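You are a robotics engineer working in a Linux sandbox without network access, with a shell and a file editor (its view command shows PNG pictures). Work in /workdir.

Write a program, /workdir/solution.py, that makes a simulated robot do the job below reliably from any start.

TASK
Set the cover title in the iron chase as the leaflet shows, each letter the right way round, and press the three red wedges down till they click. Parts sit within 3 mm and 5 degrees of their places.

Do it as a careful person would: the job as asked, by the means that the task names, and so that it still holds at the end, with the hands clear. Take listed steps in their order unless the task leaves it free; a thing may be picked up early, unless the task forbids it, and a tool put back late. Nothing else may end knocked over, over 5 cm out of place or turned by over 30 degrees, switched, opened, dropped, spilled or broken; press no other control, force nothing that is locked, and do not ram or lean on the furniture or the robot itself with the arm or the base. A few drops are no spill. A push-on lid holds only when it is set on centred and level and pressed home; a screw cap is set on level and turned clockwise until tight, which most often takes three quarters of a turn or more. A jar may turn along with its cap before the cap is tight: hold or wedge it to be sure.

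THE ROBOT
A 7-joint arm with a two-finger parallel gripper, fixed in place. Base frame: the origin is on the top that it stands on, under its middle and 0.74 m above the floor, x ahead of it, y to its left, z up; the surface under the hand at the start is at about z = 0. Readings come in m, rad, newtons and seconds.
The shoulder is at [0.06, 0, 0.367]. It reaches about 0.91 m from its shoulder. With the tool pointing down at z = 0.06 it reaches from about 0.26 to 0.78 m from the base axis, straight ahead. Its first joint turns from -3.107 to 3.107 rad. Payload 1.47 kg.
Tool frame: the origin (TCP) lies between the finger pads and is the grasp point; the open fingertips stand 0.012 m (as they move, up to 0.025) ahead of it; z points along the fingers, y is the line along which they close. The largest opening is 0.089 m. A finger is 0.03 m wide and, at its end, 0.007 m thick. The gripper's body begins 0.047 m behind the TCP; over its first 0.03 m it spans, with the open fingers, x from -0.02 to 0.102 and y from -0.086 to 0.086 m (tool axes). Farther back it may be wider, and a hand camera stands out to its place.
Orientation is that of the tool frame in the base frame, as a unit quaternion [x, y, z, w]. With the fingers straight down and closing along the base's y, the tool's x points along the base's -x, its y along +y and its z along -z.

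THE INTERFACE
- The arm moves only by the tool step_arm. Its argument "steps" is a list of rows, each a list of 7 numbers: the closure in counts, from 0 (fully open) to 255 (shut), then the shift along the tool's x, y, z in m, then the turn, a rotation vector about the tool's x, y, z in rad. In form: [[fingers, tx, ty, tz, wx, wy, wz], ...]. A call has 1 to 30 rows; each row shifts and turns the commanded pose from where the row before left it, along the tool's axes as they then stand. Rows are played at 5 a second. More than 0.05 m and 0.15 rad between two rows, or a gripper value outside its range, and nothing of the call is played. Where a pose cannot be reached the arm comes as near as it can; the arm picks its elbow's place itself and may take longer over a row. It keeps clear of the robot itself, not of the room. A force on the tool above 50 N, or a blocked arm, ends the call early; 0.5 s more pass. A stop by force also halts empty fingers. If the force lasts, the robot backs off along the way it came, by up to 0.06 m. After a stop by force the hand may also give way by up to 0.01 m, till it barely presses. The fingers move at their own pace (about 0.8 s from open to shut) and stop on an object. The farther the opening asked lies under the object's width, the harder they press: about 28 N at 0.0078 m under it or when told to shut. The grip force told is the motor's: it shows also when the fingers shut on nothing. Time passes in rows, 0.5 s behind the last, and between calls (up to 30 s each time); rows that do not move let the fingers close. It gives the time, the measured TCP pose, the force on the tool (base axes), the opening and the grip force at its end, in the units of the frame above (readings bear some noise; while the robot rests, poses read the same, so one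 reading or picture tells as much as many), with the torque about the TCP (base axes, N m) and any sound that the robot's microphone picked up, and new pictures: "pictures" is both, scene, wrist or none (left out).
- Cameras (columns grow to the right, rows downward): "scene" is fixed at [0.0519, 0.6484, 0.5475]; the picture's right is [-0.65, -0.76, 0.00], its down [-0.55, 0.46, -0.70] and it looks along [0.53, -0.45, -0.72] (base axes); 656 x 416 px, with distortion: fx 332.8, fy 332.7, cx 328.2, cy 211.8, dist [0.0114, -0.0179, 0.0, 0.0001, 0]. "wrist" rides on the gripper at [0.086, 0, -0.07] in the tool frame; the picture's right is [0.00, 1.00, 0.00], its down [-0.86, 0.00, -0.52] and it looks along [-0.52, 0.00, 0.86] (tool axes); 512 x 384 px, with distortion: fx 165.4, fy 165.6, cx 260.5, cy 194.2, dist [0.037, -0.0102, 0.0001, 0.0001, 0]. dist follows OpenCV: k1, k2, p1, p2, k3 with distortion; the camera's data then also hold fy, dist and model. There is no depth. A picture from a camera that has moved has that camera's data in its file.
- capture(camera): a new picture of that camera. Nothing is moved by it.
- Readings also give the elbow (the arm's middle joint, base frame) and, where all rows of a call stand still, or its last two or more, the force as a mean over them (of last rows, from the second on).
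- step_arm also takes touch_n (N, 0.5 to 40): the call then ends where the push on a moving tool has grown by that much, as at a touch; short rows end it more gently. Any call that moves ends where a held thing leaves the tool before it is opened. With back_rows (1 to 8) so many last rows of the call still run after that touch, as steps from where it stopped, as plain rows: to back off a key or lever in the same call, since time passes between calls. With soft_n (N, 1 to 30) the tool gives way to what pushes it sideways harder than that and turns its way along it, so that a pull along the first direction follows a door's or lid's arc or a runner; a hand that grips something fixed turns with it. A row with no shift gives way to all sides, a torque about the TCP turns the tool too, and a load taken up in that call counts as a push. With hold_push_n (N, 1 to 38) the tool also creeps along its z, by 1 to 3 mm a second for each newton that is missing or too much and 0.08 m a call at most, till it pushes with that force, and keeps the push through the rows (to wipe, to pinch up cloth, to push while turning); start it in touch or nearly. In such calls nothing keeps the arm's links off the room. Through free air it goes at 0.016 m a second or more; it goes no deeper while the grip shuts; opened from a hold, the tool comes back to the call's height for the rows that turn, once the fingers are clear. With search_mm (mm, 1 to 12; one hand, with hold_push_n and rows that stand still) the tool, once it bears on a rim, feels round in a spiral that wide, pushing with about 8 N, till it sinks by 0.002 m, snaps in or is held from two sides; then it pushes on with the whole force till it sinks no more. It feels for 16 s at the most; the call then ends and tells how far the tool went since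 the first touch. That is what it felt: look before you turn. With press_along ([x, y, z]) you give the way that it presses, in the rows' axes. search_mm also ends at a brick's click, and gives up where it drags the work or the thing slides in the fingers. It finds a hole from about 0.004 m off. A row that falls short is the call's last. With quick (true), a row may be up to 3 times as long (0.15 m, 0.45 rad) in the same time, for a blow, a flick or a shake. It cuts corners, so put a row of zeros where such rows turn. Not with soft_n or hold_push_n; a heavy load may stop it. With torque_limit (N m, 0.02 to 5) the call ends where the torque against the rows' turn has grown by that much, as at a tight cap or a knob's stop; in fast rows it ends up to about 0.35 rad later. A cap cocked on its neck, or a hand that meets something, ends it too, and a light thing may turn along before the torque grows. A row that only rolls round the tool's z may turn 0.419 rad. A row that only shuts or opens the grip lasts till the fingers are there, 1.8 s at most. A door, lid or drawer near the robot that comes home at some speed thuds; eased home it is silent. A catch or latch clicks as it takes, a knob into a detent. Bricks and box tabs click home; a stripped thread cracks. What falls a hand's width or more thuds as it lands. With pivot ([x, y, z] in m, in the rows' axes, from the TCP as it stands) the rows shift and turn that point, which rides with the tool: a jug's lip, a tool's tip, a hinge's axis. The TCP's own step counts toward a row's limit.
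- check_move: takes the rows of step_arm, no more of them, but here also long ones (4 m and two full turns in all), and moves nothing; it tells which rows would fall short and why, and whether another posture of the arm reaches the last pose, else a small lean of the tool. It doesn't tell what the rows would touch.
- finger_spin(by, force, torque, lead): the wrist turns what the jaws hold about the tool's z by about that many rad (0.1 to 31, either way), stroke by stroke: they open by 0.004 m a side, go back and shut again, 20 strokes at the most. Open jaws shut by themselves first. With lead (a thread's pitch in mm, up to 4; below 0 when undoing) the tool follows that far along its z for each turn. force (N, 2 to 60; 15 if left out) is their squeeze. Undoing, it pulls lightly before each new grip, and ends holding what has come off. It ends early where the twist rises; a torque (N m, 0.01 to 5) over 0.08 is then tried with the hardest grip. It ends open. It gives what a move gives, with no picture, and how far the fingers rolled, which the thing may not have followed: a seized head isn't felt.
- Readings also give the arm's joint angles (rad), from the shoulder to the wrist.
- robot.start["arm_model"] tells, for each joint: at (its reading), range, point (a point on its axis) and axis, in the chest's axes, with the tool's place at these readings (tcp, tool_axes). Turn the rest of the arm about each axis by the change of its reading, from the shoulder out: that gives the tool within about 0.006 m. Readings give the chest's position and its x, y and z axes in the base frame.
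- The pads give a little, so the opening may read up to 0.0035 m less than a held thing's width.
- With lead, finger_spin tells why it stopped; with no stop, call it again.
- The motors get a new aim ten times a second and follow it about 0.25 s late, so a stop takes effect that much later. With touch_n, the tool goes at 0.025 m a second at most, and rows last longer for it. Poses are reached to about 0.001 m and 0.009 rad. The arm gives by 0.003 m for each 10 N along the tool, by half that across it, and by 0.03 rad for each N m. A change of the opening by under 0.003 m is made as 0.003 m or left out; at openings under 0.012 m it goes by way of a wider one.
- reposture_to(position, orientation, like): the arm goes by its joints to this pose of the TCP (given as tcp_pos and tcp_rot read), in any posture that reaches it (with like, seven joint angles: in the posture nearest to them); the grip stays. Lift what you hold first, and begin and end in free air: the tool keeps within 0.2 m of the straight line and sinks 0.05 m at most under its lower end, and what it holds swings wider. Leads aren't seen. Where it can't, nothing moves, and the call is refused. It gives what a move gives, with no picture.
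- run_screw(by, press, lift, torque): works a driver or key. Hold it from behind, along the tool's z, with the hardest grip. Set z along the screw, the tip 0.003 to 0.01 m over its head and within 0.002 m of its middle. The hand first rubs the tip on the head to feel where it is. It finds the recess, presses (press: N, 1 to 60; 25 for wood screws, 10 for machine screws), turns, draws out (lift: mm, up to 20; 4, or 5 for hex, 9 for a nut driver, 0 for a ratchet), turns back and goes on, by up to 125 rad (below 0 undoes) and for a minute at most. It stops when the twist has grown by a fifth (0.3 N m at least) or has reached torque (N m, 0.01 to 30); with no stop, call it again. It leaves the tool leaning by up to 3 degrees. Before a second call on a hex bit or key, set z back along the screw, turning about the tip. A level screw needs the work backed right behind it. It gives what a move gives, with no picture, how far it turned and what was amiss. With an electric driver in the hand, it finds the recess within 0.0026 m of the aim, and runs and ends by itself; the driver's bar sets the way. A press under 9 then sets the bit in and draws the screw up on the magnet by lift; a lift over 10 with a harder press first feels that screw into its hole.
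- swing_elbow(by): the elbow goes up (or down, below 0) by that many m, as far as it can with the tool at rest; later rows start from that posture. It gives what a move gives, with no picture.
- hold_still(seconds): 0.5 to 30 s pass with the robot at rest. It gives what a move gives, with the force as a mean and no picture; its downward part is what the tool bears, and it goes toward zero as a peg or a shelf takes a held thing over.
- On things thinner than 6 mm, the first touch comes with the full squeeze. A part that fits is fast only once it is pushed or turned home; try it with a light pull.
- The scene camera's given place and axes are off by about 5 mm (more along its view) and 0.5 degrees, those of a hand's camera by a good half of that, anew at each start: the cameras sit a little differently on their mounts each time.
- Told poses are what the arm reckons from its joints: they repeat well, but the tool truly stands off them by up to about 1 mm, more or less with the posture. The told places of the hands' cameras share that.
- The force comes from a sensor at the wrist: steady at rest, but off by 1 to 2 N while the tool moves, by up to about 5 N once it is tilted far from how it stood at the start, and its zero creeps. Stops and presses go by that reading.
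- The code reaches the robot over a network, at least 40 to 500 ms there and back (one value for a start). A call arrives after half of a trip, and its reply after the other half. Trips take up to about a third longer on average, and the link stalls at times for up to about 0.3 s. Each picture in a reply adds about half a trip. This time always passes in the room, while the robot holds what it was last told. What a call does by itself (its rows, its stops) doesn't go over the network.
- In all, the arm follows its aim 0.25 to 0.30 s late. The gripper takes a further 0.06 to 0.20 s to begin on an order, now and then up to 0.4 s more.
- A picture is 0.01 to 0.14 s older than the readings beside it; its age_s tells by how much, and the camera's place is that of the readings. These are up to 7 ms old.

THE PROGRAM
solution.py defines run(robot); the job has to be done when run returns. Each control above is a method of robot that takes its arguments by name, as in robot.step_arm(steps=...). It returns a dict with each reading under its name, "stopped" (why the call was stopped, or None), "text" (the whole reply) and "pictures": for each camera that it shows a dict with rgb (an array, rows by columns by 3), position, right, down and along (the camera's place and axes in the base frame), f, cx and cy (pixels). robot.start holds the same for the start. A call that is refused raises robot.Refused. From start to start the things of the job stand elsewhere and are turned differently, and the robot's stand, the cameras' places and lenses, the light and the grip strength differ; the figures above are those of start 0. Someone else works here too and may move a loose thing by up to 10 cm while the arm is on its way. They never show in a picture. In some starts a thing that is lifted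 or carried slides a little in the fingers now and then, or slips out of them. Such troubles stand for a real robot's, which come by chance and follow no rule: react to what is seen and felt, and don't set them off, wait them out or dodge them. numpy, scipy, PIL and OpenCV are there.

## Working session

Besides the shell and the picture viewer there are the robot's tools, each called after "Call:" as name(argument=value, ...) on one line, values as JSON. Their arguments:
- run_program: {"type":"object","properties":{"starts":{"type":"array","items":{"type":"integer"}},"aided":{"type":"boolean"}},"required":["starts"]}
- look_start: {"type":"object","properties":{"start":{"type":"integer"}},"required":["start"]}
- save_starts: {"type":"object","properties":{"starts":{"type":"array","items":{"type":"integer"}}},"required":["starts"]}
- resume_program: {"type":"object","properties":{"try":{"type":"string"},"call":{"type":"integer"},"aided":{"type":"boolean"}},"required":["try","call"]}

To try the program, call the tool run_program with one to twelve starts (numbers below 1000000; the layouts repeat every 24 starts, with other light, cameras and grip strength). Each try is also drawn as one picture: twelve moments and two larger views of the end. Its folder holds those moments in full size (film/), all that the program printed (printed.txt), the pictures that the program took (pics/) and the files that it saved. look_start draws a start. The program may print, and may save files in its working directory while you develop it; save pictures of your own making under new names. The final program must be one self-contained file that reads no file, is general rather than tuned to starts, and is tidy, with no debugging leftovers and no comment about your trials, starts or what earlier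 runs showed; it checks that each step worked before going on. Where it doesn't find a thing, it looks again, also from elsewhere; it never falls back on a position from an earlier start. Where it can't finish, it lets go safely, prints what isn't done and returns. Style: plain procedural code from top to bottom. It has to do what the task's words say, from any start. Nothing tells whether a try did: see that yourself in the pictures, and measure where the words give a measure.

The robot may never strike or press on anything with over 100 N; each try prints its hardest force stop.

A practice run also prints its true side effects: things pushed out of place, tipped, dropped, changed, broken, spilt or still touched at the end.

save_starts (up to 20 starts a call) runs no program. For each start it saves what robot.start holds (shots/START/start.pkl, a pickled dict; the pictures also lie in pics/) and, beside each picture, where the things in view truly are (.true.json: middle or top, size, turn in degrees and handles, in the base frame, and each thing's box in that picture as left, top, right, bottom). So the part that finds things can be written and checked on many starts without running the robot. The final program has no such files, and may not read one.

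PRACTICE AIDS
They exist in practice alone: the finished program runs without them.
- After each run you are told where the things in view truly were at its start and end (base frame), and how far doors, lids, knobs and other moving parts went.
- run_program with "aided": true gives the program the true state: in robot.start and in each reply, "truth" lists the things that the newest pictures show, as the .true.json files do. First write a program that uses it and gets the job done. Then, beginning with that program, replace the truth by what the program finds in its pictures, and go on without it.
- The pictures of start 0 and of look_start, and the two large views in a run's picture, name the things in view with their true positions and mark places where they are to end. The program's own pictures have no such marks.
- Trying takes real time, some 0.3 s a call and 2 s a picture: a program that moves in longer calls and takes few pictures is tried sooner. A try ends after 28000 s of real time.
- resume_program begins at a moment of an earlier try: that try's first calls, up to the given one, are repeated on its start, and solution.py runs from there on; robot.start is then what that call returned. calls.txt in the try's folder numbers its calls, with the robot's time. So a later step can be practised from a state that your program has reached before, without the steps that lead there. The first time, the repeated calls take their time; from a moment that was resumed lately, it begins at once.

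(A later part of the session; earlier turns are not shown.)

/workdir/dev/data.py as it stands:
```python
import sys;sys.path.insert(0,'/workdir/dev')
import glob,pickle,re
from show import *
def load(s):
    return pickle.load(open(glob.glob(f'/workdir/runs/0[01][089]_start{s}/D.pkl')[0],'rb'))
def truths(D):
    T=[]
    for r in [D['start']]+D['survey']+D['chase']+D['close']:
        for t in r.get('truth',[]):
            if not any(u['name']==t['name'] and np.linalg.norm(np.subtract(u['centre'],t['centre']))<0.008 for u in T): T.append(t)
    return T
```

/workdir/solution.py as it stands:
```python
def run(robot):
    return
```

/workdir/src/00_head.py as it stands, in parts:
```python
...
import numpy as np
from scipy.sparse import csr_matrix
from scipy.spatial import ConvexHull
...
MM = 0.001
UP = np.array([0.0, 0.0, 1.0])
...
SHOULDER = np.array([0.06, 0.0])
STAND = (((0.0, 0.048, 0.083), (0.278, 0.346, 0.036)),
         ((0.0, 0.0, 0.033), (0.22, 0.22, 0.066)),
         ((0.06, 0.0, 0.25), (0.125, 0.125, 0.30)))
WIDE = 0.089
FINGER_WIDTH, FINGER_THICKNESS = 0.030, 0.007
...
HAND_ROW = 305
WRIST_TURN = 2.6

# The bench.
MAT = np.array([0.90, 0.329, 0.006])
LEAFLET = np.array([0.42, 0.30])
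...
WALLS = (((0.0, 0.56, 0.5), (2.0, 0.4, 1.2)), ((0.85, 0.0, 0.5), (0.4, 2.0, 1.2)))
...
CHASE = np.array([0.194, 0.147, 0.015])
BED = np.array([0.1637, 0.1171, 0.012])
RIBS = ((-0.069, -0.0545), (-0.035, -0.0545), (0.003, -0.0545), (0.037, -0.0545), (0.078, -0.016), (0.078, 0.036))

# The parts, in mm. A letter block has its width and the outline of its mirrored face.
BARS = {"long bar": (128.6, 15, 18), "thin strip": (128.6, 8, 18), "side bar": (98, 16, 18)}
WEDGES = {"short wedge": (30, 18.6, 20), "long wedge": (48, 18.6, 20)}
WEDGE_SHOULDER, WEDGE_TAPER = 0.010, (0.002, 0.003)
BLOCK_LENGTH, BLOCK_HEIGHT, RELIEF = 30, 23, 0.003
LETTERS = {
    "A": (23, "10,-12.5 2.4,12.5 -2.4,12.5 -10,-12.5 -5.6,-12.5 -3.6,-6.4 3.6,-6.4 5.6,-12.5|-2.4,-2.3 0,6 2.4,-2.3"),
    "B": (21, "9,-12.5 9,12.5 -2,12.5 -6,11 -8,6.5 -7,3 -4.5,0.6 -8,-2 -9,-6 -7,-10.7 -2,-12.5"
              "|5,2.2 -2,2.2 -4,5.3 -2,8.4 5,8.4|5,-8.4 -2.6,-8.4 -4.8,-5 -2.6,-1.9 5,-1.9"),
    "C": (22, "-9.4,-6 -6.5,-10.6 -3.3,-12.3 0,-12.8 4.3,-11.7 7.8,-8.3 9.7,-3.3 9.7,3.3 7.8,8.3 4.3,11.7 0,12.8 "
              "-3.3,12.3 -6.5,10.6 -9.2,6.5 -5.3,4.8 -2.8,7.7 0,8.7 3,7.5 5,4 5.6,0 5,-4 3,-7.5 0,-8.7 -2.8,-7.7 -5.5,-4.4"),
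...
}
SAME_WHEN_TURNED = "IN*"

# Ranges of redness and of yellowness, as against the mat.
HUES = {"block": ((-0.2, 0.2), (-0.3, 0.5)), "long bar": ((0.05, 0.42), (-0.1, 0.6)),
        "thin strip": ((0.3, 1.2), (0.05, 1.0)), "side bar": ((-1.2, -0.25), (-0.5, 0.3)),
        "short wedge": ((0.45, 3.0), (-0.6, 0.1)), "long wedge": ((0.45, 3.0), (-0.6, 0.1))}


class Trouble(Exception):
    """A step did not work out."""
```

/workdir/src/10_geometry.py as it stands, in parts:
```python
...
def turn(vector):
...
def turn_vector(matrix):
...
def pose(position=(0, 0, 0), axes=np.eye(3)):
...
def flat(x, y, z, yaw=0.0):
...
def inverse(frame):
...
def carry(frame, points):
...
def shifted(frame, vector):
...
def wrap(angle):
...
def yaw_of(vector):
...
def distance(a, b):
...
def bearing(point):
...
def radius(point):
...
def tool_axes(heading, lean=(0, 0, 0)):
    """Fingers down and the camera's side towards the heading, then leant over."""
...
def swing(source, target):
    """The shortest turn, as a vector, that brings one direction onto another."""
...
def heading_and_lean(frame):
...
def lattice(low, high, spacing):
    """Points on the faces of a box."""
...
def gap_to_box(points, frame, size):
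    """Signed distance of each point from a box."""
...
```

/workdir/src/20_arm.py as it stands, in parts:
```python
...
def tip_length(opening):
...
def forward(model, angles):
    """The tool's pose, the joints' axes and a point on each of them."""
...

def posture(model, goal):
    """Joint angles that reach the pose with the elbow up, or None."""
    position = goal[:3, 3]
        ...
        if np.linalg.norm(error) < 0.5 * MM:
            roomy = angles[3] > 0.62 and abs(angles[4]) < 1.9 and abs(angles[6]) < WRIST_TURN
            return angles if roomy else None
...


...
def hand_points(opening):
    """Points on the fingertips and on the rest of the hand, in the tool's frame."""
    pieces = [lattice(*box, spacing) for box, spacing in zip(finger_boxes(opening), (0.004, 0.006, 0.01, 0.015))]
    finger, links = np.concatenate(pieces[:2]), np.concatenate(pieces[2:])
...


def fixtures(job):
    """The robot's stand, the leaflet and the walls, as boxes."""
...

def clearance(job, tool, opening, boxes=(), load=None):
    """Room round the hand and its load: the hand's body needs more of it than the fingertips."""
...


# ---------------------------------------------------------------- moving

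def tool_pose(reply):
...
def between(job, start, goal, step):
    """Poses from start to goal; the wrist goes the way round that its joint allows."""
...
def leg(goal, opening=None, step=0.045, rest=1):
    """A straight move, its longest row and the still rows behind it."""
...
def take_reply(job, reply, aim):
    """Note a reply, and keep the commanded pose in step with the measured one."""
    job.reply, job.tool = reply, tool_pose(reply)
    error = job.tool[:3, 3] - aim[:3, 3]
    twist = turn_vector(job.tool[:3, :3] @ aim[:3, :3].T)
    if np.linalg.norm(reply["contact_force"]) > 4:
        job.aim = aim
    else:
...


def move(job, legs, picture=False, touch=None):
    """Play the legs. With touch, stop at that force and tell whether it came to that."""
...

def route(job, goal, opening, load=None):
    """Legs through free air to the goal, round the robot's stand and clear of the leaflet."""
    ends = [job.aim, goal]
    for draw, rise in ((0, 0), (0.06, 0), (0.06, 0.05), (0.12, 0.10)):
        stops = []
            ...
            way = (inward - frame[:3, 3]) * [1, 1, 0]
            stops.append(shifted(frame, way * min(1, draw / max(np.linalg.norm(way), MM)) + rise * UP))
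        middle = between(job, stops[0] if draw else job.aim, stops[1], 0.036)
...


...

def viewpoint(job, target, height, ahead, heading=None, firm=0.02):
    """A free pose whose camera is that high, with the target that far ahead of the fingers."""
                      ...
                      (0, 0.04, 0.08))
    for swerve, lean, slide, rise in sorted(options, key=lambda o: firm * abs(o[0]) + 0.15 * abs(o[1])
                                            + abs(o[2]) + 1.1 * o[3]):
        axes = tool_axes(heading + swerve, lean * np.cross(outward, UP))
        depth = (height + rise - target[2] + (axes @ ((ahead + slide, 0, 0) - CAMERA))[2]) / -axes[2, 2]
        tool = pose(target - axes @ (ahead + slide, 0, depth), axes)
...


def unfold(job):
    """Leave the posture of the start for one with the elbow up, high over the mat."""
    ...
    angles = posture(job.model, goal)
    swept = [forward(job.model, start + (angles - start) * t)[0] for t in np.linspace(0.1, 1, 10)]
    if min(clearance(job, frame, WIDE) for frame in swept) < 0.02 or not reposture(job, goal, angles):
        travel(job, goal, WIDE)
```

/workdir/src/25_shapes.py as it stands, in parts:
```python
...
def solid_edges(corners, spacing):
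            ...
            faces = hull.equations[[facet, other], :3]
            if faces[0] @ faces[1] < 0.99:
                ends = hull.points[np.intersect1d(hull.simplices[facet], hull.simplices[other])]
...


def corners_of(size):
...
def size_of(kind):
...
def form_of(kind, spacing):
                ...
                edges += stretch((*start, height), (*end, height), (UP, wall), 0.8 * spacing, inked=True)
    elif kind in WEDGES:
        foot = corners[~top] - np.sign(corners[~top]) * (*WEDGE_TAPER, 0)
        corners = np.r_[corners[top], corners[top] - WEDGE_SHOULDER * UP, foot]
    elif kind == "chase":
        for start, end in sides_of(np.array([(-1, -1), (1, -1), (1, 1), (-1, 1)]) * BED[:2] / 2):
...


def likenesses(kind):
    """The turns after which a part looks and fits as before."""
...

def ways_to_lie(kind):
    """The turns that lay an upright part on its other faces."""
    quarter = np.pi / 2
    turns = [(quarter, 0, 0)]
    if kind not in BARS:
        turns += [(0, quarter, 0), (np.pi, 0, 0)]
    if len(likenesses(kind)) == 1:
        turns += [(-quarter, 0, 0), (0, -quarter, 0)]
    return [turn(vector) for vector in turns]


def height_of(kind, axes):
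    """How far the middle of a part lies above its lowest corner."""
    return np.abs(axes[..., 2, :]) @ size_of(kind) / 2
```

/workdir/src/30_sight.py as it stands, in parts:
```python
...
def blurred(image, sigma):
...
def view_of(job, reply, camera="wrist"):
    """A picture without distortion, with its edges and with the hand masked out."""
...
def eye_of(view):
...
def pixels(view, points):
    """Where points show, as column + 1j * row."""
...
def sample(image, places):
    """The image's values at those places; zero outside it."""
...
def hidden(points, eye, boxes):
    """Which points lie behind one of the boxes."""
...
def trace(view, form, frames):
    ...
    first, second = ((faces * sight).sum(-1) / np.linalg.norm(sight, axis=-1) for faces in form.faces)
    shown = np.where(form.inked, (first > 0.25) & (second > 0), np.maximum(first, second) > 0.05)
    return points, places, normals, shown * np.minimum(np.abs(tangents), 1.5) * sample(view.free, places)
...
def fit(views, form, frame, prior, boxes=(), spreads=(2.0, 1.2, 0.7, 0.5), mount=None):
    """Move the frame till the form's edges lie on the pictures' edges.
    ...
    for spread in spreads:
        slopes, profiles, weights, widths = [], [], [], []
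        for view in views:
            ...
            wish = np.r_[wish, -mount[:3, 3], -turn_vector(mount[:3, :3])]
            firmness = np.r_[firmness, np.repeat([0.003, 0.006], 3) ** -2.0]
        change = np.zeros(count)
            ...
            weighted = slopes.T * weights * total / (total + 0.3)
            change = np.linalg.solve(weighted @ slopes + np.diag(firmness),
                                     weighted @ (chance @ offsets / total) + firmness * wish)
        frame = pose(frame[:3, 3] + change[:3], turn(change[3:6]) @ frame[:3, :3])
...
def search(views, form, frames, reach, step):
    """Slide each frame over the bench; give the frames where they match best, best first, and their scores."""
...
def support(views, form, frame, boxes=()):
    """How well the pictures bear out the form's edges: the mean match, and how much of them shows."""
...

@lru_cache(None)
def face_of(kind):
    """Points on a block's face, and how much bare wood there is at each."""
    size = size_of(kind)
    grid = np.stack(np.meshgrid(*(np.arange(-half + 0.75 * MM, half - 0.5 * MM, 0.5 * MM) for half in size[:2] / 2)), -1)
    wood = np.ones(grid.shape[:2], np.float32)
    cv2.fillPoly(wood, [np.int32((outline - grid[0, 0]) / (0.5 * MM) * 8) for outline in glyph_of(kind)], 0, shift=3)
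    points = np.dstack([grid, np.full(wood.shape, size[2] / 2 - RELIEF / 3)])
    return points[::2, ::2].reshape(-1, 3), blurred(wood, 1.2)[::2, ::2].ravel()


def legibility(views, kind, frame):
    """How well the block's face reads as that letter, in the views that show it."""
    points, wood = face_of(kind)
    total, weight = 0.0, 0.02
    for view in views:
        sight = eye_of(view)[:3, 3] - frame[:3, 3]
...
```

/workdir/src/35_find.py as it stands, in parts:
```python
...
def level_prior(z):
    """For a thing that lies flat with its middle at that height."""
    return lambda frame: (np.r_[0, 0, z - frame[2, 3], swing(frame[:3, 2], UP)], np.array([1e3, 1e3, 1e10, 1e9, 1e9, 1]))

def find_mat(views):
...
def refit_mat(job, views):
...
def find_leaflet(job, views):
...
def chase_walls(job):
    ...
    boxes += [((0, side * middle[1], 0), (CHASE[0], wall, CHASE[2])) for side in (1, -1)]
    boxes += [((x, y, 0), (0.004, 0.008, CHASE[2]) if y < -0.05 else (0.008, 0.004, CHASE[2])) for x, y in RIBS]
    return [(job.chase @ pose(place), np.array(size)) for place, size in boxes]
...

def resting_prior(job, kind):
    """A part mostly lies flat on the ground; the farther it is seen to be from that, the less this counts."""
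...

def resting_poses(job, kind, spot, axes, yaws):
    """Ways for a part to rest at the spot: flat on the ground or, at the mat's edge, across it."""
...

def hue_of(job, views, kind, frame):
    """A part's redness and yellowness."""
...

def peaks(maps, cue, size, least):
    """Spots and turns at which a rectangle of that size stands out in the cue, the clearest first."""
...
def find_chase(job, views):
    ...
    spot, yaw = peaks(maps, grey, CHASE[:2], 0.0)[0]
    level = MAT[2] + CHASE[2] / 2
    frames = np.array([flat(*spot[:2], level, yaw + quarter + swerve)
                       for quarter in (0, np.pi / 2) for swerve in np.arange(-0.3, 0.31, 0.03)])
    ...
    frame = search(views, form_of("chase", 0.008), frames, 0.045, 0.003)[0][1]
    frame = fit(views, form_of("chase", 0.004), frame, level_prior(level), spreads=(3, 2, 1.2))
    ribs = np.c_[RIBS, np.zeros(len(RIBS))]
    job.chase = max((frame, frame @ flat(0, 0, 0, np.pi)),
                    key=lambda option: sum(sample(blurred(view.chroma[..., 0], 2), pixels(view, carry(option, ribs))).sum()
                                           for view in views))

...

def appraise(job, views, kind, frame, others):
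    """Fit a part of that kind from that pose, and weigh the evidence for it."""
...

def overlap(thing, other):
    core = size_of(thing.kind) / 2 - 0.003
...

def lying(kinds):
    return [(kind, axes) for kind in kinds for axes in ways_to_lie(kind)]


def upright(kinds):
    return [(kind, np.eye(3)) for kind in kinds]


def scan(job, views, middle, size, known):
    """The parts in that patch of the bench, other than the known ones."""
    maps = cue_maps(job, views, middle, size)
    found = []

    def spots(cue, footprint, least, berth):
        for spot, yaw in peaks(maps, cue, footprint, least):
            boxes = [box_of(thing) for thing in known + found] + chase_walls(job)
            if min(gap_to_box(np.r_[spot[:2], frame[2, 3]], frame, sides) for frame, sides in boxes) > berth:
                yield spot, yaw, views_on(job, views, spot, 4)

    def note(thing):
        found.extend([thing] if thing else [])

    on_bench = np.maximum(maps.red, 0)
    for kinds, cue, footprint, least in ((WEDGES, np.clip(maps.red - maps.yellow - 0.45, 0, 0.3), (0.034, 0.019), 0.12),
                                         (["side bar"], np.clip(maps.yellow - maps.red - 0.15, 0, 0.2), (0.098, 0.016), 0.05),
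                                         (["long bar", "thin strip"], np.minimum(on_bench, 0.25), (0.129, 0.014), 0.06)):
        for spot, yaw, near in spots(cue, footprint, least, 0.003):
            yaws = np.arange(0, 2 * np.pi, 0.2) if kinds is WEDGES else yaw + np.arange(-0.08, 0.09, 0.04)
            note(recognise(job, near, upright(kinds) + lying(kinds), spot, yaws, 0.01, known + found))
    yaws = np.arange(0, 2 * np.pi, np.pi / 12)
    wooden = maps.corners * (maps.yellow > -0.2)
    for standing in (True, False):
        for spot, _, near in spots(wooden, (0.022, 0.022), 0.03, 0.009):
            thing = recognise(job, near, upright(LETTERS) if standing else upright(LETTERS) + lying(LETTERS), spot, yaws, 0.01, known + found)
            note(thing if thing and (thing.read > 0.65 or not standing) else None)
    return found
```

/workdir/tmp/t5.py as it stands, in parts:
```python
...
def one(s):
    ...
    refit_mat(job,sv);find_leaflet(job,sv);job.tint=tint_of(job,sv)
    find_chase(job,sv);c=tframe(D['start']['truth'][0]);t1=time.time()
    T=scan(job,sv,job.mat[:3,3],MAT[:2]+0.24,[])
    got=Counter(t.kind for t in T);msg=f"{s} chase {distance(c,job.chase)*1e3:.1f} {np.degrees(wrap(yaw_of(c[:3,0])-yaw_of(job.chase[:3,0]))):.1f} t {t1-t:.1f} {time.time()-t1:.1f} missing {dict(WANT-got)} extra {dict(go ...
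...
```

```bash
cd /workdir && python - <<'E'
import re
def sub(f,a,b,n=1):
    s=open(f).read();assert s.count(a)>=1,(f,a);open(f,'w').write(s.replace(a,b))
h='src/00_head.py'
sub(h,'''RIBS = ((-0.069, -0.0545), (-0.035, -0.0545), (0.003, -0.0545), (0.037, -0.0545), (0.078, -0.016), (0.078, 0.036))
''','''RIB = np.array([0.0044, 0.0095])
RIBS = ((-0.071, -0.0538), (-0.0338, -0.0538), (0.0006, -0.0538), (0.0375, -0.0538), (0.0772, -0.0182), (0.0772, 0.0364))
''')
sub(h,'''WEDGES = {"short wedge": (30, 18.6, 20), "long wedge": (48, 18.6, 20)}
WEDGE_SHOULDER, WEDGE_TAPER = 0.010, (0.002, 0.003)''','''WEDGES = {"short wedge": (31.2, 18, 19.6), "long wedge": (49.2, 18, 19.6)}
WEDGE_SHOULDER, WEDGE_TAPER = 0.008, np.array([0.0027, 0.0031])''')
f='src/25_shapes.py'
sub(f,'''            if faces[0] @ faces[1] < 0.99:''','''            if faces[0] @ faces[1] < 0.9:''')
sub(f,'''@lru_cache(None)
def form_of(kind, spacing):
    """The edges that a thing of this kind shows."""
    size = size_of(kind)
    corners, edges = corners_of(size), []
''','''@lru_cache(None)
def hull_of(kind):
    """A thing's corners; a wedge narrows towards its foot."""
    corners = corners_of(size_of(kind))
    if kind not in WEDGES:
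        return corners
    top, foot = corners[corners[:, 2] > 0], corners[corners[:, 2] < 0]
    return np.r_[top, top - WEDGE_SHOULDER * UP, foot - np.sign(foot) * (*WEDGE_TAPER, 0)]


@lru_cache(None)
def form_of(kind, spacing):
    """The edges that a thing of this kind shows."""
    size = size_of(kind)
    corners, edges = hull_of(kind).copy(), []
''')
sub(f,'''    elif kind in WEDGES:
        foot = corners[~top] - np.sign(corners[~top]) * (*WEDGE_TAPER, 0)
        corners = np.r_[corners[top], corners[top] - WEDGE_SHOULDER * UP, foot]
''','')
s=open(f).read();s=s[:s.index('def ways_to_lie')]+'''def ways_to_lie(kind):
    """The turns that lay an upright part on its other faces, the likeliest first."""
    end = side = np.pi / 2
    if kind in WEDGES:
        end, side = np.arctan2(size_of(kind)[2] - WEDGE_SHOULDER, WEDGE_TAPER)
    turns = [(side, 0, 0), (0, end, 0)]
    if kind not in BARS:
        turns += [(np.pi, 0, 0)]
    if len(likenesses(kind)) == 1:
        turns += [(-side, 0, 0), (0, -end, 0)]
    return [turn(vector) for vector in turns]


@lru_cache(None)
def ups_of(kind):
    """The directions in a part that point up when it rests on one of its faces."""
    ups = [(axes @ same)[2] for axes in [np.eye(3)] + ways_to_lie(kind) for same in likenesses(kind)]
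    return np.unique(np.round(ups, 9) + 0.0, axis=0)


def up_of(kind, axes):
    """The one of those directions that points most nearly up."""
    return max(ups_of(kind), key=lambda up: axes[2] @ up)


def height_of(kind, axes):
    """How far the middle of a part lies above its lowest corner."""
    return -(hull_of(kind) @ axes[2]).min()
'''
open(f,'w').write(s)
f='src/30_sight.py'
sub(f,'''            firmness = np.r_[firmness, np.repeat([0.003, 0.006], 3) ** -2.0]''','''            firmness = block_diag(firmness, np.diag(np.repeat([0.003, 0.006], 3) ** -2.0))''')
sub(f,'''            change = np.linalg.solve(weighted @ slopes + np.diag(firmness),
                                     weighted @ (chance @ offsets / total) + firmness * wish)''','''            change = np.linalg.solve(weighted @ slopes + firmness, weighted @ (chance @ offsets / total) + firmness @ wish)''')
sub(f,'''        slopes, profiles, weights, widths = [], [], [], []''','''        slopes, profiles, weights = [], [], []''')
sub(f,'''    shown = np.where(form.inked, (first > 0.25) & (second > 0), np.maximum(first, second) > 0.05)''','''    shown = np.where(form.inked, (first > 0.25) & (second > 0), np.maximum(first, second) > 0.05)''')
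sub(h,'from scipy.sparse','from scipy.linalg import block_diag\nfrom scipy.sparse')
f='src/35_find.py'
sub(f,'''np.array([1e3, 1e3, 1e10, 1e9, 1e9, 1]))''','''np.diag([1e3, 1e3, 1e10, 1e9, 1e9, 1]))''')
sub(f,'''(0.004, 0.008, CHASE[2]) if y < -0.05 else (0.008, 0.004, CHASE[2])) for x, y in RIBS]''','''(*(RIB if y < -0.05 else RIB[::-1]), CHASE[2])) for x, y in RIBS]''')
s=open(f).read()
a=s.index('def resting_prior');b=s.index('def resting_poses')
s=s[:a]+'''def tilt_of(kind, frame):
    """The turn that would lay the part flat."""
    return swing(frame[:3, :3] @ up_of(kind, frame[:3, :3]), UP)


def resting_prior(job, kind, firm):
    """A part mostly lies flat on the ground; unless firm, this counts the less the farther it is seen to be from it."""
    def prior(frame):
        tilt = tilt_of(kind, frame)
        rise = ground(job, frame[:3, 3]) + height_of(kind, frame[:3, :3]) - frame[2, 3]
        level, low = (1e6, 2e7) if firm else (4 / (0.05 ** 2 + tilt @ tilt), 4 / (0.002 ** 2 + rise ** 2))
        return np.r_[0, 0, rise, tilt], np.diag([1e4, 1e4, low, level, level, 10])
    return prior


def lies_flat(job, kind, frame):
    rise = frame[2, 3] - height_of(kind, frame[:3, :3]) - ground(job, frame[:3, 3])
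    return np.linalg.norm(tilt_of(kind, frame)) < 0.02 and abs(rise) < 1.5 * MM


'''+s[b:]
a=s.index('def appraise');b=s.index('def overlap')
s=s[:a]+'''def appraise(job, views, kind, frame, others, loose=False):
    """Fit a part of that kind from that pose, and weigh the evidence for it."""
    form = form_of(kind, 0.003 if kind in BARS else 0.002)
    boxes = [box_of(thing) for thing in others if distance(thing.frame, frame) < 0.16] + fixtures(job)[:1]
    if distance(job.chase, frame) < 0.2:
        boxes += chase_walls(job)
    firm = lies_flat(job, kind, frame) and not loose
    frame = fit(views, form, frame, resting_prior(job, kind, firm), boxes, spreads=(1.5, 1.0, 0.7, 0.5))
    match, seen = support(views, form, frame, boxes)
    read = legibility(views, kind, frame) if kind in LETTERS else 0.0
    red, yellow = hue_of(job, views, kind, frame)
    (least_red, most_red), (least_yellow, most_yellow) = HUES.get(kind, HUES["block"])
    real = match > 0.45 and seen > 12 and least_red < red < most_red and least_yellow < yellow < most_yellow
    merit = (match - 0.3) * seen * (1 + max(read, 0) ** 2) * (1 if firm else 0.9)
    return Record(kind=kind, frame=frame, match=match, seen=seen, read=read, real=real, merit=merit)


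def recognise(job, views, options, spot, yaws, reach, others):
    """The part that explains the spot best, out of the options (kind and way of lying), or None."""
    trials = []
    for kind, axes in options:
        frames = resting_poses(job, kind, spot, axes, yaws)
        form = form_of(kind, 0.007 if kind in BARS else 0.004)
        trials += [(score, kind, frame) for score, frame in search(views[:3], form, frames, reach, 0.002)[:3]]
    trials.sort(key=lambda trial: -trial[0])
    found = [appraise(job, views, kind, frame, others) for _, kind, frame in trials[:8]]
    found.sort(key=lambda thing: -thing.merit)
    found += [appraise(job, views, thing.kind, thing.frame, others, loose=True) for thing in found[:2]]
    found = [thing for thing in found if thing.real and not any(overlap(thing, other) for other in others)]
    return max(found, key=lambda thing: thing.merit, default=None)


'''+s[b:]
a=s.index('def lying');
s=s[:a]+'''def lying(kinds):
    return [(kind, axes) for kind in kinds for axes in ways_to_lie(kind)[:1 if kind in BARS else None]]


def upright(kinds):
    return [(kind, np.eye(3)) for kind in kinds]


def unaccounted(job, kinds):
    """Those of the kinds of which a part has not been found."""
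    return [kind for kind in kinds if sum(thing.kind == kind for thing in job.things) < STOCK.count(kind)]


def scan(job, views, middle, size):
    """Add the parts in that patch of the bench that are not known yet."""
    maps = cue_maps(job, views, middle, size)

    def free(points, berth):
        room = np.full(points.shape[:-1], 1.0)
        for frame, sides in [box_of(thing) for thing in job.things] + chase_walls(job):
            room = np.minimum(room, gap_to_box(points * (1, 1, 0) + frame[2, 3] * UP, frame, sides))
        return room > berth

    def try_spots(cue, footprint, least, options, legible=-1.0):
        for spot, yaw in peaks(maps, cue, footprint, least):
            kinds = [kind for kind, _ in options()]
            near = views_on(job, views, spot, 4)
            if kinds and near and free(spot, 0.003 if kinds[0] not in LETTERS else 0.008):
                yaws = yaw + np.arange(-0.08, 0.09, 0.04) if kinds[0] in BARS else np.arange(0, 2 * np.pi, np.pi / 12)
                thing = recognise(job, near, options(), spot, yaws, 0.01, job.things)
                if thing and thing.read > legible:
                    job.things.append(thing)

    def any_way(kinds):
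        return lambda: upright(kinds) + lying(kinds) if unaccounted(job, kinds) else []

    try_spots(np.clip(maps.red - maps.yellow - 0.45, 0, 0.3), (0.034, 0.019), 0.12, any_way(WEDGES))
    try_spots(np.clip(maps.yellow - maps.red - 0.15, 0, 0.2), (0.098, 0.016), 0.05, any_way(["side bar"]))
    try_spots(np.clip(maps.red, 0, 0.25), (0.129, 0.014), 0.06, any_way(["long bar", "thin strip"]))
    wooden = maps.corners * (maps.yellow > -0.2)
    try_spots(wooden, (0.022, 0.022), 0.03, lambda: upright(LETTERS) if unaccounted(job, LETTERS) else [], LEGIBLE)
    if unaccounted(job, LETTERS):
        try_spots(wooden * free(maps.grid, 0.006), (0.022, 0.022), 0.02,
                  lambda: upright(unaccounted(job, LETTERS)) + lying(unaccounted(job, LETTERS)))
'''
open(f,'w').write(s)
sub(h,'''SAME_WHEN_TURNED = "IN*"
''','''SAME_WHEN_TURNED = "IN*"
LEGIBLE = 0.65

# The leaflet's two lines as they stand in the chase, and all that lies on the bench.
LINES = ("NEDRAG", "*YRAID*")
SPARE = "BCP"
STOCK = [*"".join(LINES), *SPARE, *BARS, "long bar", *WEDGES, "short wedge"]
''')
sub('tmp/t5.py',"T=scan(job,sv,job.mat[:3,3],MAT[:2]+0.24,[])","scan(job,sv,job.mat[:3,3],MAT[:2]+0.24);T=job.things")
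E
export OMP_NUM_THREADS=1 OPENBLAS_NUM_THREADS=1; time python tmp/t5.py
```

```text
24 chase 1.3 -0.2 t 2.8 11.3 missing {} extra {}
25 chase 0.4 -0.1 t 2.7 13.0 missing {} extra {}
    long bar tilt 0: long bar e 0.7 tilt 7 dy -0 match 0.71 read 0.00
26 chase 1.3 0.4 t 2.5 12.1 missing {} extra {}
27 chase 1.0 0.1 t 2.4 11.2 missing {} extra {}
28 chase 0.8 0.0 t 2.8 13.4 missing {} extra {}
    * tilt 90: * e 3.8 tilt 90 dy -46 match 0.72 read 0.00
29 chase 0.5 0.2 t 2.6 13.1 missing {} extra {}
30 chase 0.4 0.1 t 2.9 10.4 missing {} extra {}
31 chase 0.4 0.2 t 2.7 10.5 missing {} extra {}
32 chase 0.9 0.1 t 2.9 12.3 missing {} extra {}
33 chase 1.1 -0.3 t 2.7 12.4 missing {} extra {}
34 chase 0.1 -0.1 t 2.7 11.0 missing {} extra {}
35 chase 1.5 0.3 t 2.7 12.3 missing {} extra {}
36 chase 0.1 -0.4 t 2.6 11.4 missing {} extra {}
37 chase 0.5 -0.0 t 2.4 13.2 missing {} extra {}
    R tilt 90: R e 3.9 tilt 90 dy -158 match 0.55 read 0.27
38 chase 1.3 -0.4 t 2.7 12.5 missing {} extra {}
39 chase 0.8 0.2 t 2.8 13.9 missing {} extra {}
40 chase 1.0 0.2 t 2.7 13.3 missing {} extra {}
    * tilt 90: * e 3.4 tilt 90 dy 29 match 0.66 read 0.07
41 chase 1.0 0.2 t 2.7 10.9 missing {} extra {}
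    I tilt 90: I e 2.8 tilt 90 dy -23 match 0.54 read 0.09
42 chase 0.4 -0.1 t 2.6 12.0 missing {} extra {}
    R tilt 90: R e 3.6 tilt 90 dy 177 match 0.80 read 0.00
    G tilt 13: G e 0.9 tilt 9 dy -2 match 0.71 read 0.86
43 chase 1.1 -0.0 t 2.5 11.6 missing {} extra {}
44 chase 0.7 0.2 t 2.9 13.0 missing {} extra {}
45 chase 1.1 -0.2 t 2.5 13.1 missing {} extra {}
46 chase 0.8 -0.4 t 2.7 14.1 missing {} extra {}
    Y tilt 20: Y e 1.6 tilt 15 dy 2 match 0.64 read 0.59
    I tilt 90: I e 3.5 tilt 90 dy -32 match 0.69 read 0.40
47 chase 1.0 0.0 t 2.5 12.0 missing {} extra {}
real	3m2.994s
user	5m52.159s
sys	0m8.435s
```

```bash
cd /workdir && cat tmp/cal.py | head -30; python - <<'E'
import pickle
L=pickle.load(open('runs/007_start8/L.pkl','rb'))
print([k for k in L[-1]]); print([(r.get('heard'),r['stopped']) for r in L if isinstance(r,dict)])
E
grep -n "heard" -r dev/exp_lib.py runs/007_start8/solution.py | head; grep -o "stopped in row[^\[]*" runs/007_start8/log.txt | head -3; grep -i trouble -A14 runs/010_start45/log.txt | cut -c1-200
```

```text
import sys;sys.path.insert(0,'dev')
from env import *
def chase_form(o=(0.194,0.147),i=(0.164,0.117)):
    e=solid_edges(corners_of((*o,0.015)),0.004)
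    c=np.array([(-1,-1),(1,-1),(1,1),(-1,1)])*np.array(i)/2
    for a,b in zip(c,np.roll(c,-1,0)):
        e+=stretch((*a,0.0075),(*b,0.0075),(UP,UP),0.004)
        n=np.r_[-(a+b)/np.linalg.norm(a+b),0]
        e+=stretch((*a,-0.0045),(*b,-0.0045),(n,n),0.004)
    return form_from(e)
CH=chase_form()
def level(z):
    def prior(f):
        return np.r_[0,0,z-f[2,3],swing(f[:3,2],UP)],np.array([1e3,1e3,1e10,1e8,1e8,1e1])
    return prior
def calib(D):
    job=Record(mount=np.eye(4))
    ch=[V(job,r) for r in D['chase']];sv=[V(job,r) for r in D['survey']]
    f=tframe(D['start']['truth'][0]);f[2,3]=0.0135
    near=[v for v in sv if np.linalg.norm(v.told[:2,3]-f[:2,3])<0.22]
    f2=fit(ch+near,CH,f,level(0.0135),spreads=(4,3,2,2,1.2,1.2,0.7,0.7,0.5,0.5),mount=job.mount)
    return job,ch,sv,f,f2
if __name__=='__main__':
  for s in range(24,48):
    D=load(s);t=time.time()
    job,ch,sv,f,f2=calib(D)
    each=[fit([v],CH,f2,level(0.0135),spreads=(1.2,0.7,0.5,0.5)) for v in ch]
    print(s,'mount',job.mount[:3,3]*1e3,np.degrees(turn_vector(job.mount[:3,:3])),'err',(f2-f)[:2,3]*1e3,'each',np.array([(e-f2)[:2,3] for e in each]).ravel()*1e3,round(time.time()-t,1))
    if s==33: grid([draw(v,[(CH,f2)]) for v in ch]+[np.dstack([np.uint8(np.abs(cv2.resize(np.abs(ch[0].edges)*(0.5+0.5*ch[0].free),None,fx=2,fy=2))[:620]*255)]*3)],2)
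['stopped', 'text', 'time_s', 'tcp_pos', 'tcp_rot', 'contact_force', 'wrist_torque', 'opening', 'grip_force', 'joint angles', 'elbow', "joints allow a turn about the tool's z of", 'chest position', 'chest axes', 'pictures']
[(None, None), (None, None), (None, None), (None, None), (None, None), (None, "stopped in row 18: the force on the tool changed by as much as was asked; the commanded pose now lies on the row's line, as far along as the tool got"), (None, None), (None, None), (None, None), (None, None)]
stopped in row 16: t 
stopped in row 18: t 
stopped in row 12: t 
TROUBLE survey [ 0.00839085 -0.27382523  0.025     ] a pose is out of reach time_s: 26.9
tcp_pos: [0.033, -0.2137, 0.1533]
tcp_rot: [-0.672, 0.74, 0.018, 0.007]
contact_force: [0.1, -0.2, 0.2]
wrist_torque: [0.03, 0.01, -0.01]
opening: 0.0887
grip_force: 0.1
joint angles: [-0.531, -1.937, -1.429, 2.957, -1.484, 1.991, 0.949]
elbow: [-0.2052, 0.0951, 0.269]
out of reach, approached as far as the arm can: row 7 (row 7: the arm would meet the robot's body; short by 0.019 m and 0.087 rad)
joints allow a turn about the tool's z of: [0.524, -4.014]
chest position: [-0.0, -0.0002, 0.3671]
chest axes: [[1.0, 0.0, 0.0], [0.0, 1.0, 0.0], [0.0, 0.0, 1.0]]
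survey 28.7 [0.1239, -0.3553, 0.1501] [0.192, -1.649, -1.461, 2.508, -1.531, 1.703, 0.951]
chase 34.9 [0.3982, 0.0005, 0.1006] [-0.754, 0.162, 0.684, 2.714, -0.34, 0.314, 2.477]
```

```bash
cd /workdir && grep -E "^(survey|chase|close|joint|TROUBLE)" runs/010_start45/log.txt | cut -c1-140; python - <<'E'
import glob,re,numpy as np
for f in sorted(glob.glob('runs/0[01][089]_start*/log.txt')):
    L=[l for l in open(f) if re.match('survey|chase|close',l)]
    q=np.array([eval(l[l.rindex('['):]) for l in L])
    print(f[5:17],'max|q3| %.2f'%abs(q[:,2]).max(),'n>0.6:',(abs(q[:,2])>0.6).sum(),'reposture',open(f.replace('log.txt','calls.txt')).read().count('reposture'),end=' | ')
E
```

```text
joint angles: [-0.134, -0.312, -0.024, 2.501, -0.007, 0.953, -1.496]
survey 6.8 [0.6925, 0.1617, 0.1503] [0.218, 0.827, 0.045, 1.342, -0.04, 0.976, 0.021]
survey 8.6 [0.574, 0.2808, 0.1494] [0.391, 0.607, 0.127, 1.737, -0.103, 0.805, 0.065]
survey 10.4 [0.4486, 0.1676, 0.1502] [0.288, 0.168, 0.119, 2.421, -0.04, 0.552, 0.03]
survey 12.2 [0.5686, 0.0517, 0.1497] [0.117, 0.398, -0.016, 2.072, 0.009, 0.674, -0.007]
survey 14.1 [0.4456, -0.0526, 0.1502] [-0.002, 0.077, -0.131, 2.543, 0.017, 0.522, -0.007]
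survey 15.9 [0.3219, 0.0586, 0.1497] [0.19, -0.304, 0.035, 2.957, 0.021, 0.487, -0.016]
survey 17.8 [0.2413, -0.0374, 0.1738] [-0.108, -0.541, -0.113, 2.985, -0.07, 0.949, 0.051]
survey 19.7 [0.3347, -0.1472, 0.1503] [-0.258, -0.154, -0.248, 2.806, -0.091, 0.487, 0.066]
survey 21.6 [0.2279, -0.2457, 0.1505] [-0.565, -0.215, -0.45, 2.852, -0.199, 0.494, 0.143]
survey 23.4 [0.1261, -0.144, 0.1733] [-0.82, -0.735, -0.417, 3.067, -0.309, 1.044, 0.234]
TROUBLE survey [ 0.00839085 -0.27382523  0.025     ] a pose is out of reach time_s: 26.9
joint angles: [-0.531, -1.937, -1.429, 2.957, -1.484, 1.991, 0.949]
joints allow a turn about the tool's z of: [0.524, -4.014]
survey 28.7 [0.1239, -0.3553, 0.1501] [0.192, -1.649, -1.461, 2.508, -1.531, 1.703, 0.951]
chase 34.9 [0.3982, 0.0005, 0.1006] [-0.754, 0.162, 0.684, 2.714, -0.34, 0.314, 2.477]
chase 40.6 [0.3181, -0.0336, 0.1002] [-0.119, -0.072, -0.01, 2.985, 0.012, 0.23, -0.012]
chase 44.6 [0.3871, -0.0853, 0.0999] [-0.248, 0.122, -0.005, 2.721, 0.012, 0.297, -2.234]
close 47.4 [0.3988, 0.226, 0.0693] [0.642, 0.375, -0.045, 2.468, 0.049, 0.3, -0.035]
close 48.9 [0.4661, 0.2704, 0.0703] [0.63, 0.534, -0.04, 2.162, 0.042, 0.445, -0.033]
close 53.5 [0.2218, -0.3489, 0.0705] [-0.536, 0.391, -0.501, 2.519, 0.611, 0.33, -0.452]
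close 54.9 [0.257, -0.4209, 0.0699] [-0.59, 0.562, -0.497, 2.224, 0.569, 0.482, -0.401]
008_start24/ max|q3| 0.81 n>0.6: 1 reposture 2 | 008_start40/ max|q3| 2.33 n>0.6: 2 reposture 3 | 009_start25/ max|q3| 0.34 n>0.6: 0 reposture 1 | 009_start26/ max|q3| 0.54 n>0.6: 0 reposture 1 | 009_start27/ max|q3| 0.61 n>0.6: 1 reposture 2 | 009_start28/ max|q3| 0.58 n>0.6: 0 reposture 1 | 009_start29/ max|q3| 0.61 n>0.6: 1 reposture 2 | 009_start30/ max|q3| 0.53 n>0.6: 0 reposture 1 | 009_start31/ max|q3| 0.85 n>0.6: 2 reposture 3 | 009_start32/ max|q3| 1.12 n>0.6: 2 reposture 3 | 009_start33/ max|q3| 0.68 n>0.6: 1 reposture 2 | 009_start34/ max|q3| 0.69 n>0.6: 2 reposture 3 | 009_start35/ max|q3| 0.54 n>0.6: 0 reposture 1 | 010_start36/ max|q3| 0.35 n>0.6: 0 reposture 1 | 010_start37/ max|q3| 0.37 n>0.6: 0 reposture 1 | 010_start38/ max|q3| 0.33 n>0.6: 0 reposture 1 | 010_start39/ max|q3| 0.83 n>0.6: 2 reposture 3 | 010_start41/ max|q3| 1.35 n>0.6: 2 reposture 3 | 010_start42/ max|q3| 1.31 n>0.6: 2 reposture 3 | 010_start43/ max|q3| 0.66 n>0.6: 1 reposture 2 | 010_start44/ max|q3| 0.76 n>0.6: 1 reposture 2 | 010_start45/ max|q3| 1.46 n>0.6: 2 reposture 3 | 010_start46/ max|q3| 2.27 n>0.6: 2 reposture 3 | 010_start47/ max|q3| 0.45 n>0.6: 0 reposture 1 | 
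```

```bash
cd /workdir && python - <<'E'
def sub(f,a,b):
    s=open(f).read();assert s.count(a)>=1,(f,a);open(f,'w').write(s.replace(a,b))
def cut(f,a,b,new):
    s=open(f).read();i=s.index(a);j=s.index(b,i) if b else len(s);open(f,'w').write(s[:i]+new+s[j:])
h='src/00_head.py'
sub(h,'WRIST_TURN = 2.6\n','WRIST_TURN = 2.6\nCARRY_HEIGHT = 0.082\n')
f='src/20_arm.py'
sub(f,'def posture(model, goal):\n    """Joint angles that reach the pose with the elbow up, or None."""',
 'def posture(model, goal, bend=3.06):\n    """Joint angles that reach the pose with the elbow up and not bent farther than that, or None."""')
sub(f,'roomy = angles[3] > 0.62 and','roomy = 0.62 < angles[3] < bend and')
sub(f,'(0.004, 0.006, 0.01, 0.015)','(0.003, 0.005, 0.01, 0.015)')
cut(f,'def clearance','# ---------------------------------------------------------------- moving','''def obstacles(job, left_out=None):
    """The mat, the chase and the parts that lie about, as boxes."""
    boxes = [(job.mat, MAT * (1, 1, 2))]
    if job.chase is not None:
        boxes += chase_walls(job) + [(shifted(job.chase, -BED[2] / 2 * UP), CHASE - BED[2] * UP)]
    return boxes + [box_of(thing) for thing in job.things if thing is not left_out and thing is not job.held]


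def room_round(points, margins, boxes):
    """The least distance of the points from the table and the boxes, less their margins."""
    room = min(0.02, (points[:, 2] - margins).min())
    for frame, size in boxes:
        near = (np.abs(points - frame[:3, 3]) < np.abs(frame[:3, :3]) @ size / 2 + 0.025).all(1)
        if near.any():
            room = min(room, (gap_to_box(points[near], frame, size) - margins[near]).min())
    return room


def clearance(job, tool, opening, boxes=(), load=()):
    """Room round the hand and its load: the hand's body needs more of it than the fingertips."""
    fingers, body = hand_points(round(opening, 3))
    points = carry(tool, np.r_[np.reshape(load, (-1, 3)), fingers, body])
    margins = np.r_[np.zeros(len(points) - len(body)), np.full(len(body), 0.004)]
    return min(room_round(points, margins, boxes), room_round(points, margins + 0.002, fixtures(job)))


def load_of(job):
    """Points on the part in the hand, in the tool's frame."""
    if job.held is None:
        return ()
    return carry(inverse(job.hold), lattice(-size_of(job.held.kind) / 2, size_of(job.held.kind) / 2, 0.005))


''')
sub(f,'''    job.reply, job.tool = reply, tool_pose(reply)
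''','''    job.reply, job.tool = reply, tool_pose(reply)
    job.clicks += "snap" in str(reply.get("heard")) or "click" in str(reply.get("heard"))
    if job.held is not None:
        job.held.frame = job.tool @ inverse(job.hold)
''')
cut(f,'def route','def viewpoint','''def set_fingers(job, opening):
    closure = float(np.clip(255 * (1 - opening / WIDE), 0, 255))
    reply = job.robot.step_arm(steps=[[closure, 0, 0, 0, 0, 0, 0]] * 2, pictures="none")
    job.opening = opening
    take_reply(job, reply, job.aim)


def route(job, goal, opening):
    """Legs through free air to the goal, round the robot's stand and clear of all else."""
    boxes, load = obstacles(job), load_of(job)
    ends = [job.aim, goal]
    least = min(0.006, *(clearance(job, frame, opening, boxes, load) - MM for frame in ends))
    for draw, rise in ((0, 0), (0.06, 0), (0, 0.04), (0.06, 0.05), (0, 0.10), (0.12, 0.10), (0.06, 0.16)):
        stops = []
        for frame in ends:
            inward = carry(job.mat, [np.clip(carry(inverse(job.mat), frame[:3, 3])[0], -0.3, 0.3), 0, 0])
            inward[:2] += (inward[:2] - SHOULDER) * max(0, 0.33 / radius(inward) - 1)
            way = (inward - frame[:3, 3]) * [1, 1, 0]
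            stops.append(shifted(frame, way * min(1, draw / max(np.linalg.norm(way), MM)) + rise * UP))
        middle = between(job, stops[0] if draw or rise else job.aim, stops[1], 0.036)
        nearest = min(0.30, *(radius(stop[:3, 3]) for stop in stops))
        path = [shifted(frame, np.r_[(frame[:2, 3] - SHOULDER) * max(0, nearest / radius(frame[:3, 3]) - 1), 0])
                for frame in middle]
        if draw or rise:
            path = between(job, job.aim, stops[0], 0.03) + path + between(job, stops[1], goal, 0.03)
        if all(clearance(job, frame, opening, boxes, load) > least for frame in path[:-1]):
            return [leg(frame, step=0.049, rest=0) for frame in path[:-1]] + [leg(goal, rest=1)]
    raise Trouble("there is no free way for the hand")


def travel(job, goal, opening=None, picture=False):
    """Go to a pose above the things on the bench."""
    raise_elbow(job)
    legs = route(job, goal, max(job.reply["opening"], opening or 0))
    legs[0].opening = opening
    move(job, legs, picture)


def rise(job):
    """Straight up to where the hand and its load are over all things."""
    points = np.r_[np.reshape(load_of(job), (-1, 3)), hand_points(round(job.reply["opening"], 3))[0]]
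    lack = 0.05 - carry(job.aim, points)[:, 2].min()
    if lack > MM:
        move(job, [leg(shifted(job.aim, lack * UP), step=0.008)])


def raise_elbow(job):
    """Bring the elbow back up if it has drifted to the side."""
    angles = posture(job.model, job.aim)
    if angles is not None and abs(job.reply["joint angles"][2] - angles[2]) > 0.3:
        try:
            take_reply(job, job.robot.swing_elbow(by=0.3), job.aim)
        except job.robot.Refused:
            pass


''')
sub(f,'''        if ahead + slide < 0.115 and lowest > 0.045 and clearance(job, tool, WIDE) > 0.01 \\
                and posture(job.model, tool) is not None:''','''        if ahead + slide < 0.115 and lowest > 0.045 and clearance(job, tool, WIDE, obstacles(job)) > 0.01 \\
                and posture(job.model, tool, bend=2.9) is not None:''')
sub(f,'''    for swerve, lean, slide, rise in sorted(''','''    for swerve, lean, slide, extra in sorted(''')
sub(f,'(height + rise - target[2]','(height + extra - target[2]')
sub(f,'''    for draw, rise in ((0, 0)''','''    for draw, lift in ((0, 0)''')
sub(f,'+ rise * UP))','+ lift * UP))')
sub(f,'if draw or rise','if draw or lift')
cut(f,'    swept = [',None,'''    swept = [forward(job.model, start + (angles - start) * t)[0] for t in np.linspace(0.1, 1, 10)]
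    if min(clearance(job, frame, WIDE) for frame in swept) > 0.015:
        try:
            quaternion = Rotation.from_matrix(goal[:3, :3]).as_quat()
            reply = job.robot.reposture_to(position=spot.tolist(), orientation=quaternion.tolist(), like=angles.tolist())
            take_reply(job, reply, goal)
            return
        except job.robot.Refused:
            pass
    travel(job, goal, WIDE)
''')
sub(f,"return [(pose(middle), size) for middle, size in STAND] + [(sheet, (*LEAFLET, 0.06))] \\\n        + [(job.mat @ pose(middle), size) for middle, size in WALLS]",
"return [(pose(middle), np.array(size)) for middle, size in STAND] + [(sheet, np.r_[LEAFLET, 0.06])] \\\n        + [(job.mat @ pose(middle), np.array(size)) for middle, size in WALLS]")
f='src/35_find.py'
cut(f,'def hue_of','def peaks','''def hue_of(job, views, kind, frame, boxes):
    """A part's redness and yellowness."""
    core = carry(frame, lattice(-0.35 * size_of(kind), 0.35 * size_of(kind), 0.004))
    colours = [[job.tint]]
    for view in views:
        places = pixels(view, core)
        shown = (sample(view.free, places) > 0.9) & ~hidden(core, eye_of(view)[:3, 3], boxes)
        colours.append(sample(view.chroma, places)[shown])
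    return np.median(np.concatenate(colours), axis=0) - job.tint


''')
sub(f,'hue_of(job, views, kind, frame)\n    (least','hue_of(job, views, kind, frame, boxes)\n    (least')
sub(f,'''    job.chase = max((frame, frame @ flat(0, 0, 0, np.pi)),
                    key=lambda option: sum(sample(blurred(view.chroma[..., 0], 2), pixels(view, carry(option, ribs))).sum()
                                           for view in views))''','''    return max((frame, frame @ flat(0, 0, 0, np.pi)),
               key=lambda option: sum(sample(blurred(view.chroma[..., 0], 2), pixels(view, carry(option, ribs))).sum()
                                      for view in views))''')
sub('tmp/t5.py','find_chase(job,sv);','job.chase=find_chase(job,sv);')
E
cat > src/40_look.py <<'E'


# ---------------------------------------------------------------- keeping track of the bench

def photograph(job, target, height, ahead, heading=None, firm=0.02):
    travel(job, viewpoint(job, target, height, ahead, heading, firm), WIDE, picture=True)
    return job.reply


def photographs(job, stations):
    """Pictures from those of the stations that the hand can get to."""
    replies = []
    for station in stations:
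        try:
            replies.append(photograph(job, *station))
        except Trouble:
            rise(job)
    return replies


def look(job, stations):
    return [view_of(job, reply) for reply in photographs(job, stations)]


def others_than(job, thing):
    return [other for other in job.things if other is not thing]


def forget(job, thing):
    job.things = others_than(job, thing)


def in_chase(job, thing):
    return thing is not job.held and within(job.chase, CHASE, thing.frame[:3, 3])


def move_chase(job, frame):
    """Note where the chase is; what lies in it goes along."""
    for thing in job.things:
        if in_chase(job, thing):
            thing.frame = frame @ inverse(job.chase) @ thing.frame
    job.chase = frame


def chase_match(job, views, frame):
    """Fit the chase from that pose; give the pose and how well the pictures bear it out."""
    boxes = [(frame @ inverse(job.chase) @ thing.frame if in_chase(job, thing) else thing.frame, size_of(thing.kind))
             for thing in job.things if thing is job.held or distance(thing.frame, frame) < 0.2] + fixtures(job)
    form = form_of("chase", 0.003)
    frame = fit(views, form, frame, level_prior(CHASE_LEVEL), boxes + chase_walls(Record(chase=frame))[:4])
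    return frame, support(views, form, frame, boxes + chase_walls(Record(chase=frame))[:4])[0]


def follow_chase(job, views):
    """Bring the chase's place up to date, even if it has been shifted."""
    frame, match = chase_match(job, views, job.chase)
    for reach, step, swerves in ((0.02, 0.002, np.arange(-0.15, 0.16, 0.03)), (0.12, 0.003, np.arange(-0.8, 0.81, 0.04))):
        if match < CHASE_MATCH:
            frames = np.array([job.chase @ flat(0, 0, 0, swerve) for swerve in swerves])
            guess = search(views[:2], form_of("chase", 0.012), frames, reach, step)[0][1]
            frame, match = max((frame, match), chase_match(job, views, guess), key=lambda result: result[1])
    if match < CHASE_MATCH:
        raise Trouble("the chase is not to be seen")
    move_chase(job, frame)


def seek_again(job, views, thing, reach):
    """The part as the pictures show it near its last pose, or None."""
    spot, level = thing.frame[:3, 3], turn(tilt_of(thing.kind, thing.frame)) @ thing.frame[:3, :3]
    others = others_than(job, thing)
    found = [appraise(job, views, thing.kind, thing.frame, others),
             recognise(job, views, [(thing.kind, level)], spot, np.arange(-0.2, 0.21, 0.05), reach, others)]
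    return max((one for one in found if one and one.real), key=lambda one: one.merit, default=None)


def review(job, views, middle, size=(0.4, 0.4)):
    """Check the known parts against new pictures, and look in that patch for those that are missing."""
    for thing in list(job.things):
        near = views_on(job, views, thing.frame[:3, 3], 4)
        if thing is job.held or not near or sharpness(near[0], thing.frame[:3, 3]) < 0.3:
            continue
        again = appraise(job, near, thing.kind, thing.frame, others_than(job, thing))
        if again.seen > 40 and not again.real:
            again = seek_again(job, near, thing, 0.008)
            if again is None:
                forget(job, thing)
        if again and again.real and again.seen > 40 and lies_flat(job, thing.kind, thing.frame):
            thing.frame = again.frame
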